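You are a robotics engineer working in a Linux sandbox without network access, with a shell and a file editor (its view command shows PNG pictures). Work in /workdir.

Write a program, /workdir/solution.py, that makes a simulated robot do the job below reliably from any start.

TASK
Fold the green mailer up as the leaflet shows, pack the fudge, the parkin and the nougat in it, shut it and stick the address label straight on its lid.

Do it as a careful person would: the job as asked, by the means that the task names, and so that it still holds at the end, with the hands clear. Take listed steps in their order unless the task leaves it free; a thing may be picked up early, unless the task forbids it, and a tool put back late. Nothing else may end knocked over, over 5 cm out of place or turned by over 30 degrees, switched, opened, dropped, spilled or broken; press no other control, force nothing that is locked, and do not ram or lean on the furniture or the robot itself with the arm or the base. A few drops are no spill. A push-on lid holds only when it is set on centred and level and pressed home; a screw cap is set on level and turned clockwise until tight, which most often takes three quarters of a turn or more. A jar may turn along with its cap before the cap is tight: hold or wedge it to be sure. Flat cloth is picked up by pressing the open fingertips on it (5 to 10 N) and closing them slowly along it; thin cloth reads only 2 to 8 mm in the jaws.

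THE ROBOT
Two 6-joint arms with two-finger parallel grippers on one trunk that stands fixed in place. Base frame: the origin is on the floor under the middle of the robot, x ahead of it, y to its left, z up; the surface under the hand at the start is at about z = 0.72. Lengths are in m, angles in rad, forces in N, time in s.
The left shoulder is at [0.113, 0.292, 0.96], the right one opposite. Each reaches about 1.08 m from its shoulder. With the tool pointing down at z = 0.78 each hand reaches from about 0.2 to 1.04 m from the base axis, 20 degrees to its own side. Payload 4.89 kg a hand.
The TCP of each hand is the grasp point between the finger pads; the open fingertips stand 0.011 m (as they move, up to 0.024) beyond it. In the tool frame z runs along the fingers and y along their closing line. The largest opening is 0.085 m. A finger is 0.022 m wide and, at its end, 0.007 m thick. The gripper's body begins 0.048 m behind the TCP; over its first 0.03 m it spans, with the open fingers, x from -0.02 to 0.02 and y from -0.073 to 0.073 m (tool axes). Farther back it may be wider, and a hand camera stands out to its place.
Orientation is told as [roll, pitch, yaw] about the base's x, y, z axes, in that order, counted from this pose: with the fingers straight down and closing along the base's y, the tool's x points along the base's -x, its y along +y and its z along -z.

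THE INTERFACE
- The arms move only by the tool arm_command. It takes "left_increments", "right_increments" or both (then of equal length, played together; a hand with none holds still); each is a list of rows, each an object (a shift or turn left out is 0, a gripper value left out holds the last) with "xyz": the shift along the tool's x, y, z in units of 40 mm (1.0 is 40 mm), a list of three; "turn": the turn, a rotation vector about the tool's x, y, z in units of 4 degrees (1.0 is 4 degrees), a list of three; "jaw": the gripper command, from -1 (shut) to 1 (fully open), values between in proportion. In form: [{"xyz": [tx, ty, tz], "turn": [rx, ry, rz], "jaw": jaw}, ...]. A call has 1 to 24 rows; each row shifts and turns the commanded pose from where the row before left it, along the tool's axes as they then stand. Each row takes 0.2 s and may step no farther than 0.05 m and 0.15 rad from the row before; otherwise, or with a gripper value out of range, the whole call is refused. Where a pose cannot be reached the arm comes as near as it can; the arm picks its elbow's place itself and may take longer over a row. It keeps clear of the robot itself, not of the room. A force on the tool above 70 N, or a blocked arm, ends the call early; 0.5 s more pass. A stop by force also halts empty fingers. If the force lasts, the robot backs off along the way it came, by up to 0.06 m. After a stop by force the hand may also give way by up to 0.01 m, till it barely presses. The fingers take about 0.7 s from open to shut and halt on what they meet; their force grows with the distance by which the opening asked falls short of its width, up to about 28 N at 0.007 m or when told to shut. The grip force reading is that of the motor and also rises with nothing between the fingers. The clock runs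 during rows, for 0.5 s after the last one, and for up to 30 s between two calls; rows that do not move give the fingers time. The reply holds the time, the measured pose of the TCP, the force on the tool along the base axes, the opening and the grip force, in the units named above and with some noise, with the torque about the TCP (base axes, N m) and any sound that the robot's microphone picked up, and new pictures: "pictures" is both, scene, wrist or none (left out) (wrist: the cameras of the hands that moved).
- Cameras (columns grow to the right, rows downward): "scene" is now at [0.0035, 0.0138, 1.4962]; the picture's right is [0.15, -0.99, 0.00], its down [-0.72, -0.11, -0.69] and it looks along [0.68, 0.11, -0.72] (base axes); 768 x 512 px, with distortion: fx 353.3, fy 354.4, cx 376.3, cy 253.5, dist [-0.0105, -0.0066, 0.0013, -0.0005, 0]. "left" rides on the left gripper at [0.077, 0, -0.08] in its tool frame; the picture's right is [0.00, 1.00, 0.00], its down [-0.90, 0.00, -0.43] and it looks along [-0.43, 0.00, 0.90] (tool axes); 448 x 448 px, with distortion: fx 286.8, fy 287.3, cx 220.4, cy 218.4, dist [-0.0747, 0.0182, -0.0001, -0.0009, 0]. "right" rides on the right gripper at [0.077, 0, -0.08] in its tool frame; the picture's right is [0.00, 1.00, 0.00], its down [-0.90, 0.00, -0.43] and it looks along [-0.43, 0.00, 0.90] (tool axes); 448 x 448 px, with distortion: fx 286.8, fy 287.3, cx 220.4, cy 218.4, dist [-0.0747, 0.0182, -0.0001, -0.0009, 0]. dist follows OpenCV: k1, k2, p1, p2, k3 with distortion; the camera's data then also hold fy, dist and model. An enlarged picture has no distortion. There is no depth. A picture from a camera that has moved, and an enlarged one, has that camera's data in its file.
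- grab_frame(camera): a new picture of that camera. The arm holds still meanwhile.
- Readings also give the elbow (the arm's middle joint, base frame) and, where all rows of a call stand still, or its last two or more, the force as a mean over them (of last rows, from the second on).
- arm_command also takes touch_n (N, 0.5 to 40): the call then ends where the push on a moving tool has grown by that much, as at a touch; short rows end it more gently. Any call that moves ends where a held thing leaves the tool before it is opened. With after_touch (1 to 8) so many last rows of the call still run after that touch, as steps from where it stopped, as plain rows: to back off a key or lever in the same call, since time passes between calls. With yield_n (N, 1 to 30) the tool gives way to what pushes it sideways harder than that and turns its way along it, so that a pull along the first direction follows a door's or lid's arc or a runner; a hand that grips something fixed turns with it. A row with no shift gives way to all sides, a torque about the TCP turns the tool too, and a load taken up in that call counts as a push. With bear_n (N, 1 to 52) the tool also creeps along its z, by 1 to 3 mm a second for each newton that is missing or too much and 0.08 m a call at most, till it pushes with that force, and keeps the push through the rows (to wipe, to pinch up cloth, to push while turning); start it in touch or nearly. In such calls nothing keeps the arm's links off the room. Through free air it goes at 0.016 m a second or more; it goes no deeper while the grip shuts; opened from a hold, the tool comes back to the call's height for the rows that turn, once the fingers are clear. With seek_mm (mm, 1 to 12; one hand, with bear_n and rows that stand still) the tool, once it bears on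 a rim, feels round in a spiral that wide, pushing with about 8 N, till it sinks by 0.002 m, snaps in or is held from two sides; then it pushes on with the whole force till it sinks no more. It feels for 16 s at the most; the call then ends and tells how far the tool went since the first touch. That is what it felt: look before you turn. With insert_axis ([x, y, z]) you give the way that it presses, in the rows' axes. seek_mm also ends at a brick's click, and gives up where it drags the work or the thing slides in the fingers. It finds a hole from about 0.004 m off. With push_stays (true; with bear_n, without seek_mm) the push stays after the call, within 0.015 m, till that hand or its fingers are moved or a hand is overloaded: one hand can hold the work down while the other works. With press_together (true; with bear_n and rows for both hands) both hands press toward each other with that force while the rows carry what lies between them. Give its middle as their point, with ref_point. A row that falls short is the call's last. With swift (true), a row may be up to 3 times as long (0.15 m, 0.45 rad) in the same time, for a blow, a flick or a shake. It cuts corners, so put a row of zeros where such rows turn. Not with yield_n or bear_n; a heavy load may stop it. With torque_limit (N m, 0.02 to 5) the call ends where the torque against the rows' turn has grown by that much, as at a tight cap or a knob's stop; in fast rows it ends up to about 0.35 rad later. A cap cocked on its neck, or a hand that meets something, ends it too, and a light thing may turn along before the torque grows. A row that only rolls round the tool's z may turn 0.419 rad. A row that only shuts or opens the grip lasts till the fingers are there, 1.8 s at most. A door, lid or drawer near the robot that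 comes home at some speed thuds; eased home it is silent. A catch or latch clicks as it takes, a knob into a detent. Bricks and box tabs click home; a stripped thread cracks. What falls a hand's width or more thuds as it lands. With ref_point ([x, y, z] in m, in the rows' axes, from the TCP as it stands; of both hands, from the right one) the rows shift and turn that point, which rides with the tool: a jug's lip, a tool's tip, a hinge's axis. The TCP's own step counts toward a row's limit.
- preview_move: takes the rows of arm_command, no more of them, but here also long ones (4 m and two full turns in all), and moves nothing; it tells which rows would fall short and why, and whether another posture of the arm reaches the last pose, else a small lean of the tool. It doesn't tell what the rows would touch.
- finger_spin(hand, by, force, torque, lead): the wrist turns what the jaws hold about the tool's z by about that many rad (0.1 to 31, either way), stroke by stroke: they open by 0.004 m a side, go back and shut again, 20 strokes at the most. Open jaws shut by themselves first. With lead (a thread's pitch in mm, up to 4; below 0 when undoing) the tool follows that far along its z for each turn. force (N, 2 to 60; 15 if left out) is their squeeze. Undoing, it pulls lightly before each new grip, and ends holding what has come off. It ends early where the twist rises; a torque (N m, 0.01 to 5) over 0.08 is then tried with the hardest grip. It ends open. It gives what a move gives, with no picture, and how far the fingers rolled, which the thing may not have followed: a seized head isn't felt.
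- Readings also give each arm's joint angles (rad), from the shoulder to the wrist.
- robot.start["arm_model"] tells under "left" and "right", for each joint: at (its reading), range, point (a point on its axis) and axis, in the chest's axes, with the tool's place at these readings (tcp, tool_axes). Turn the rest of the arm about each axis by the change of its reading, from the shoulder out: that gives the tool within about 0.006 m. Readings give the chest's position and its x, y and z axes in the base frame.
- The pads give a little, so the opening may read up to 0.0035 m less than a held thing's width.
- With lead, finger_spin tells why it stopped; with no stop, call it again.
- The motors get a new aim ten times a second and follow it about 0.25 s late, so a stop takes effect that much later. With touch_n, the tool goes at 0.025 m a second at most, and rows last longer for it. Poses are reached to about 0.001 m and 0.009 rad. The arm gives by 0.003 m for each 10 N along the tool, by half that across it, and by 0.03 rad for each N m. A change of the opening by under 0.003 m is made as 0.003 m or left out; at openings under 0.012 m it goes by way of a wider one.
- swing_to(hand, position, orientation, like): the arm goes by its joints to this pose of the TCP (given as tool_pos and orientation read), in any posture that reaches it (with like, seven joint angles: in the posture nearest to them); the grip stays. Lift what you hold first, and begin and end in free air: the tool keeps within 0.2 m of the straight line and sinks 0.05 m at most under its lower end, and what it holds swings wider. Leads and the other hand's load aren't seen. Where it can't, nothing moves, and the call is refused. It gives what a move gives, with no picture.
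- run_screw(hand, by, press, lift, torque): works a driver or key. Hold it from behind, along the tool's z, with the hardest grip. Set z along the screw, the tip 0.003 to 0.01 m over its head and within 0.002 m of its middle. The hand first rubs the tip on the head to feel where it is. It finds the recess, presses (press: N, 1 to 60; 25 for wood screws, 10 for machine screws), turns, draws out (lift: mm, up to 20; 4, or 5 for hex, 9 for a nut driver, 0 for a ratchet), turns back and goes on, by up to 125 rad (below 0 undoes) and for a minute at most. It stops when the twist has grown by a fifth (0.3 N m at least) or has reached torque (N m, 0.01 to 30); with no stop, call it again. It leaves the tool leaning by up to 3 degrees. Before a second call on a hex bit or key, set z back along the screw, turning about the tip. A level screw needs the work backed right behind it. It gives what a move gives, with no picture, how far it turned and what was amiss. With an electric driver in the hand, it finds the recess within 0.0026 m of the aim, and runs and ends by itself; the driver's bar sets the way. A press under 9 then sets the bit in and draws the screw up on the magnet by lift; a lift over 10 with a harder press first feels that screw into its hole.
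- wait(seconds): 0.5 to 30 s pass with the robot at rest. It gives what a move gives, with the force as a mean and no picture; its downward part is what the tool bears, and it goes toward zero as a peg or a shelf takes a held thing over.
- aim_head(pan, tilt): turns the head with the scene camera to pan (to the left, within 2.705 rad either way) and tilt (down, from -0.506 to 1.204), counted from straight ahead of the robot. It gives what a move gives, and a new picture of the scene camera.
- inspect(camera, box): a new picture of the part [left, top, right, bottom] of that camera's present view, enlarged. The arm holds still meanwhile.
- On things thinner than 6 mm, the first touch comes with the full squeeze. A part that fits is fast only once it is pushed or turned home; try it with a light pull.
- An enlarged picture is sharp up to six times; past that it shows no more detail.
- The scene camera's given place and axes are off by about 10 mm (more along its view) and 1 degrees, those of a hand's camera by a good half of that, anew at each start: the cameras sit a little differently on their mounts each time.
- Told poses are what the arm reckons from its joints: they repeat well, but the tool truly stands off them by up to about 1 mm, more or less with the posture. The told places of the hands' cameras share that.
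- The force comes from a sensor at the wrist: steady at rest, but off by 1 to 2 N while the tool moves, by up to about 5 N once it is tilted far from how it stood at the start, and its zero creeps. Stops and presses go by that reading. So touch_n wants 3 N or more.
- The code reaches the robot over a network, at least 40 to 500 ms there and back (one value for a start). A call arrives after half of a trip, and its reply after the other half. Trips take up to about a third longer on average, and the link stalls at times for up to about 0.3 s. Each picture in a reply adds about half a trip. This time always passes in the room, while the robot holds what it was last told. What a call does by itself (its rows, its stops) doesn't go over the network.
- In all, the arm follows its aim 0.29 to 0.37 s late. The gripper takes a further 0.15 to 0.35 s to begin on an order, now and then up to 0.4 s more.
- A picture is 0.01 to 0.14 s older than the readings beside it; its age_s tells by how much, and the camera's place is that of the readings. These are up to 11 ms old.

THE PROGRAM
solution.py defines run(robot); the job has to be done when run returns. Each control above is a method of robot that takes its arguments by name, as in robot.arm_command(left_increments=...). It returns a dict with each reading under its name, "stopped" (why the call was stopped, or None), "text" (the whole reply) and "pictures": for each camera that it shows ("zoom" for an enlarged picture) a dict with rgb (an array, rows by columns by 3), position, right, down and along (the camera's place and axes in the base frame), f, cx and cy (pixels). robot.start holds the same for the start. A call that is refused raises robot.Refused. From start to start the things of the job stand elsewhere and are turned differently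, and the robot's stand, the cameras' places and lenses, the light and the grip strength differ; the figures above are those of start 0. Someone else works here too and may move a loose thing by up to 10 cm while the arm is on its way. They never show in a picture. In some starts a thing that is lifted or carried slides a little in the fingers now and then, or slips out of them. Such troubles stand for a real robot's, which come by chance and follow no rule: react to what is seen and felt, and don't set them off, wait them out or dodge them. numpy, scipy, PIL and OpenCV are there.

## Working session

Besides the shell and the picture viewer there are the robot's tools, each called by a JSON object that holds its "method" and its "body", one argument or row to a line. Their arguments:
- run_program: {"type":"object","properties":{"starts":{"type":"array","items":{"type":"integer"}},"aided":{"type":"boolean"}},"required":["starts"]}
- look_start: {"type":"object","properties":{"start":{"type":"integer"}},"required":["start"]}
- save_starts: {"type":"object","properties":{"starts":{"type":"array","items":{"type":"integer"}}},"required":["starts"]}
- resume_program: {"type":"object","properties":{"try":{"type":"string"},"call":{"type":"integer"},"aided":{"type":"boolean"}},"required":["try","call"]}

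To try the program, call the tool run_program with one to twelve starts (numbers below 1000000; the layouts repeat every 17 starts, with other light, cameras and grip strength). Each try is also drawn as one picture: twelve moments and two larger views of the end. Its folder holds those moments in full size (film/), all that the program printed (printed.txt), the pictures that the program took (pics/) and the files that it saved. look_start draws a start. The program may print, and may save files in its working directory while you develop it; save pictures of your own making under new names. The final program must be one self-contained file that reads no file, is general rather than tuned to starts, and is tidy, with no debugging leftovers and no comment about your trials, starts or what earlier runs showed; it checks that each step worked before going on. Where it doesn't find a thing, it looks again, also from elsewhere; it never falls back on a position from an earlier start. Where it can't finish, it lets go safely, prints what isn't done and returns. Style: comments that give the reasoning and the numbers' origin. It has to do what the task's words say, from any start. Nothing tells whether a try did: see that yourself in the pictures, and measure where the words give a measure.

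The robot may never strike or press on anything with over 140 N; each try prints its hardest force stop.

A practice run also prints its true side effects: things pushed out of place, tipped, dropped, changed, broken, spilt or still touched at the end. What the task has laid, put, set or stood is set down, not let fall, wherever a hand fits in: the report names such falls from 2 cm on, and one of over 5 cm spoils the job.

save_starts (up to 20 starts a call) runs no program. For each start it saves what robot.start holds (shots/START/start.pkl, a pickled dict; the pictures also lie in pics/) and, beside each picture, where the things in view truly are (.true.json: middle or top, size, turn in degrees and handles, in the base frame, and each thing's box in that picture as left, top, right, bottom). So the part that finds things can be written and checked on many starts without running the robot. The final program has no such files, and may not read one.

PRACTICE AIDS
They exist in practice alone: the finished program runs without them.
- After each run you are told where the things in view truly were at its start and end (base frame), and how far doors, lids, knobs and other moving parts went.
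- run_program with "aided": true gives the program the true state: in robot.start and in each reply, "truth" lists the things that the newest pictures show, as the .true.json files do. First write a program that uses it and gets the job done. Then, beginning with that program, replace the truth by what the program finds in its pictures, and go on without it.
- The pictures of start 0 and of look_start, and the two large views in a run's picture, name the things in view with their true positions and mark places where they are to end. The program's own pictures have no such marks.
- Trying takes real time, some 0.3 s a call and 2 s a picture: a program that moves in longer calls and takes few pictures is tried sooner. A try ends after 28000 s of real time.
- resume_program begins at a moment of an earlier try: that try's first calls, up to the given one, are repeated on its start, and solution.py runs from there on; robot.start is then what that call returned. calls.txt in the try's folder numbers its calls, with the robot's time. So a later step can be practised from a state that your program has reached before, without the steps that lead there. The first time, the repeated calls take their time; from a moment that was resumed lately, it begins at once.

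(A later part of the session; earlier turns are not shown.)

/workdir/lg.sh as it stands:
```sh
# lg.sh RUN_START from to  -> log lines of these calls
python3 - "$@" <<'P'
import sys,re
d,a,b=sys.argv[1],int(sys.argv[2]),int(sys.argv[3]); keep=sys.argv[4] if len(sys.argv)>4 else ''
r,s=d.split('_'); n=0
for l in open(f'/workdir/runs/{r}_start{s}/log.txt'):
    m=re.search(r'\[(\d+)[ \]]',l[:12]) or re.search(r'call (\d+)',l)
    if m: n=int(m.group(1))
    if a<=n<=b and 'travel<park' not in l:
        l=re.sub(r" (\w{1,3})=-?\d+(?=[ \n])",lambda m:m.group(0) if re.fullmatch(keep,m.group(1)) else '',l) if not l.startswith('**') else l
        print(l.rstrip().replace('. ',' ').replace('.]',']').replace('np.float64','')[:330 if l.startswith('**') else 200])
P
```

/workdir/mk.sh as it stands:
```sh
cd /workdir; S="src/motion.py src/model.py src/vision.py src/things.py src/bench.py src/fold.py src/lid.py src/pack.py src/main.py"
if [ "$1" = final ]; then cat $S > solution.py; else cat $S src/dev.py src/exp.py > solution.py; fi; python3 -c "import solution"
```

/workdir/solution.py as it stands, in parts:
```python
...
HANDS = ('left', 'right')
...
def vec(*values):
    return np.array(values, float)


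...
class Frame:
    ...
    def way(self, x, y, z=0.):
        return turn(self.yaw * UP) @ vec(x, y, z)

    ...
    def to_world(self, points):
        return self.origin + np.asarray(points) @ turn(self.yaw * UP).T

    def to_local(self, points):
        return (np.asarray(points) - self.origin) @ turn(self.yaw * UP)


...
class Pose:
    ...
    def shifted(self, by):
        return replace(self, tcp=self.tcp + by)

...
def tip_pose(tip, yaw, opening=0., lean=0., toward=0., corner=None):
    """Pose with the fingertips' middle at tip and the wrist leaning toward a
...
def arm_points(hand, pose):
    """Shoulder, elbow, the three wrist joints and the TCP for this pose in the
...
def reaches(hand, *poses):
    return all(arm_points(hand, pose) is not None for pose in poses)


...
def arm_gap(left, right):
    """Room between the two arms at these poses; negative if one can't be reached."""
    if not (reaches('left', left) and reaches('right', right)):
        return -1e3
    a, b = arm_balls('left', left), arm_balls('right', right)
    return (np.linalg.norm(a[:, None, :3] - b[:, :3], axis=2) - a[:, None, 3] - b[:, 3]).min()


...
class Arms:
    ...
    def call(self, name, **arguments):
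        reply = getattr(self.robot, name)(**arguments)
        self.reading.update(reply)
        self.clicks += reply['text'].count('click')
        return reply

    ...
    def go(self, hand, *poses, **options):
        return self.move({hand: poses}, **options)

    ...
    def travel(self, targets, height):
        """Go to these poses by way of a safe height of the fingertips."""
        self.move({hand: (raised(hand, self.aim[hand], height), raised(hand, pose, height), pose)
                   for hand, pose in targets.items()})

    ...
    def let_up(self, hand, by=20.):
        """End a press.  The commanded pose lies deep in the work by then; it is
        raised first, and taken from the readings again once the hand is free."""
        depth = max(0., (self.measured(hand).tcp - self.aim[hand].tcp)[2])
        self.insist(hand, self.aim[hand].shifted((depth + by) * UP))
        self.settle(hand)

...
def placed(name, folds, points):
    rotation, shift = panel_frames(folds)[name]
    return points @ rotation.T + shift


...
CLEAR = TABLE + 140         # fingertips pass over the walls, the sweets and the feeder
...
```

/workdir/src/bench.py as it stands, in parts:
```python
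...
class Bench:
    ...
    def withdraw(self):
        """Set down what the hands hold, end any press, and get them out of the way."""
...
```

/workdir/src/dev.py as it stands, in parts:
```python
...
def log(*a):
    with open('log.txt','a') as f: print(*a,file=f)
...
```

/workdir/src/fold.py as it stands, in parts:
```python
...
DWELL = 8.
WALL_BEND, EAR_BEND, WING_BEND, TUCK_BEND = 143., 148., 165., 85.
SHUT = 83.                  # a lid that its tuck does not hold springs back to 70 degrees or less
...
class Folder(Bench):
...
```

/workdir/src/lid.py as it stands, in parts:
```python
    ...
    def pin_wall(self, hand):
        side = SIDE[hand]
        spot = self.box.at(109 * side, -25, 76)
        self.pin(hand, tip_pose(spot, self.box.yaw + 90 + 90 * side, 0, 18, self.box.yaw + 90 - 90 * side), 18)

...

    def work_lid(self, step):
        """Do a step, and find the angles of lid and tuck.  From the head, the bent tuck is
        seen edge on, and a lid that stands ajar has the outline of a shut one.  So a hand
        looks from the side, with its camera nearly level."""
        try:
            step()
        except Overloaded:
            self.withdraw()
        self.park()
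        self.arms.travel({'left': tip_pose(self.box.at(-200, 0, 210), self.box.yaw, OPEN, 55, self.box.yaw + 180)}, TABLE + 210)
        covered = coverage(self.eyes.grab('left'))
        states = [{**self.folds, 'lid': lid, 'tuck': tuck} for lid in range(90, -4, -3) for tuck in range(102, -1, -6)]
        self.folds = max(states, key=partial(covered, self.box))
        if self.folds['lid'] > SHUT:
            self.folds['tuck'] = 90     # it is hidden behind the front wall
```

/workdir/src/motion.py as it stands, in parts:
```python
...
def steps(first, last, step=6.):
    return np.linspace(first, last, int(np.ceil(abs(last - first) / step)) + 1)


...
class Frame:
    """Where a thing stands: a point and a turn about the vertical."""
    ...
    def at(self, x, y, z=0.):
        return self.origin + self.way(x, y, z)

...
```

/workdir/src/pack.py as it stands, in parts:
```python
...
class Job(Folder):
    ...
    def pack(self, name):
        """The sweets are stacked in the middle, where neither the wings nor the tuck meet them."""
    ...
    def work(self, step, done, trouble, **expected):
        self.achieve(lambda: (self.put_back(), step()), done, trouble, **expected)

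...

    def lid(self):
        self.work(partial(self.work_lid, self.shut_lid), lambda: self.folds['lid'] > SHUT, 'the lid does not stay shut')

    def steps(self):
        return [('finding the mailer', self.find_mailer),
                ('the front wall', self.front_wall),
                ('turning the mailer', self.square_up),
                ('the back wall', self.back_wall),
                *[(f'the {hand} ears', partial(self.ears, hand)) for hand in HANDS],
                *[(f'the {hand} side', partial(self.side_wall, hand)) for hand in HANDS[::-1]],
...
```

{"method": "resume_program", "body": {
  "try": "055_start19",
  "call": 132,
  "aided": true
}}

```text
start 19: the program ran to its end; ended at 685 s after 159 calls; force stops 0; side effects: none; picture: runs/063_start19/film.png
truly, at the start (base frame, m): green mailer middle [0.684, 0.034, 0.721], turned 61.0 degrees; fudge middle [0.587, 0.421, 0.728], turned -67.0 degrees; green mailer inside top [0.68, 0.036, 0.723], turned 61.0 degrees; parkin middle [0.748, 0.395, 0.728], turned 92.0 degrees; nougat middle [0.901, 0.27, 0.728], turned 143.0 degrees; address label middle [0.837, -0.301, 0.795], turned -115.0 degrees; green mailer left wall top middle [0.598, -0.124, 0.721], turned to 0.0 degrees (shut 90.0, open 0.0); green mailer left inner wall middle [0.579, -0.159, 0.721], turned to 0.0 degrees (shut 90.0, open 0.0); green mailer left outer wall middle [0.617, -0.089, 0.721], turned to 0.0 degrees (shut 90.0, open 0.0); green mailer left back ear middle [0.535, -0.032, 0.721], turned to 0.0 degrees (shut 90.0, open 0.0); green mailer left front ear middle [0.709, -0.127, 0.721], turned to -0.0 degrees (shut 90.0, open 0.0); green mailer left lid wing middle [0.451, 0.025,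 0.721], turned to 0.0 degrees (shut 90.0, open 0.0); green mailer back wall middle [0.596, 0.082, 0.721], turned to -0.0 degrees (shut 90.0, open 0.0); green mailer right lid wing middle [0.566, 0.234, 0.721], turned to 0.0 degrees (shut 90.0, open 0.0); green mailer front wall middle [0.772, -0.014, 0.721], turned to 0.0 degrees (shut 90.0, open 0.0); green mailer lid middle [0.509, 0.129, 0.721], turned to -0.0 degrees (shut 90.0, open 0.0)
truly, at the end (base frame, m): green mailer middle [0.486, 0.025, 0.721], turned -91.0 degrees; fudge middle [0.587, 0.421, 0.728], turned -67.0 degrees; green mailer inside top [0.49, 0.025, 0.723], turned -91.0 degrees; parkin middle [0.748, 0.395, 0.728], turned 92.0 degrees; nougat middle [0.901, 0.27, 0.728], turned 143.0 degrees; address label middle [0.837, -0.301, 0.795], turned -115.0 degrees; green mailer left lid wing middle [0.554, 0.143, 0.857], turned to -1.0 degrees (shut 90.0, open 0.0)
truly, parts that move: green mailer left wall top turns from 90 (shut) to 0 (open) degrees: 0 at the start, 0 to 99.5 on the way, 83.2 at the end; green mailer left inner wall turns from 90 (shut) to 0 (open) degrees: 0 at the start, 0 to 108.6 on the way, 96.2 at the end; green mailer left outer wall turns from 90 (shut) to 0 (open) degrees: 0 at the start, 0 to 90.3 on the way, 89.7 at the end; green mailer left back ear turns from 90 (shut) to 0 (open) degrees: 0 at the start, 0 to 90 on the way, 89.6 at the end; green mailer left front ear turns from 90 (shut) to 0 (open) degrees: -0 at the start, -0 to 90 on the way, 89.6 at the end; green mailer left lid wing turns from 90 (shut) to 0 (open) degrees: 0 at the start, -1 to 0 on the way, -1 at the end; green mailer back wall turns from 90 (shut) to 0 (open) degrees: -0 at the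 start, -0 to 91.8 on the way, 90.2 at the end; green mailer right lid wing turns from 90 (shut) to 0 (open) degrees: 0 at the start, -1.5 to 0.4 on the way, -1.4 at the end
```

```bash
cd /workdir; sh lg.sh 063_19 177 400 'row|rwt|riw|low|lwt|liw' | grep -v 'held thing\|STOP' | awk '/regain_side \|/{n=7} n>0||/!!|##|=====|click/{print; n--}' | sed 's/<fold_side<work//; s/insist</i</; s/e=\[[^]]*\] //; s/ riw=9[789] row=90 rwt=8.//' | cut -c1-120 | head -40
```

```text
[178 458s] travel<draw_walls_up<regain_side |l [-102.4 -0.4 86.9] F=[-0.5 0.3 1 ] o=85.1 box=[-0 -3 1],-0.6,0
[180 469s] draw_walls_up<regain_side<fold_side |l [-102 0.2 69.3] F=[-1 0.1 10.6] o=52.1 box=[-0 -3 1],-0.6,0
[181 471s] hold_down<draw_walls_up<regain_side |l [-102.2 0.1 69.1] F=[ 0.6 -0.7 14.2] o=52.4 box=[-0 -3 2],-0.6,0
[182 474s] travel<regain_side<fold_side |r [173.9 -20.1 93.5] F=[-0.4 -0.6 0.3] o=61.6 riw=37 row=42 rwt=47 box=[-0 -3 2
[183 480s] regain_side |r [ 79.3 -20.1 71.1] F=[ 2.4 0.4 -0.5] o=61.9 riw=41 row=86 rwt=49 box=[-0 -3 2],-0.6,0
[184 482s] insist |r [ 78.6 -20 63 ] F=[ 0.4 -1.1 1.1] o=55.5 riw=48 row=89 rwt=55 box=[-0 -3 1],-0.6,0
[185 484s] insist |r [ 80.3 -20.5 56.2] F=[ 0.2 -1 0.3] o=52.8 riw=55 row=89 rwt=63 box=[-0 -3 1],-0.6,0
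[186 485s] insist |r [ 83 -20.1 44.6] F=[-1.2 -0 0.3] o=46.0 riw=62 row=90 rwt=70 box=[-0 -3 1],-0.6,0
[187 487s] insist |r [ 85.5 -20.1 30 ] F=[-1 0.1 2 ] o=42.2 riw=75 row=90 rwt=71 box=[-0 -3 1],-0.6,0
   [199]> heard: click, click
===== 7 the left side (call 217, 535s)
## overload
!! Missed: test
   [275]> heard: click, click
===== DONE 291 684.4
```

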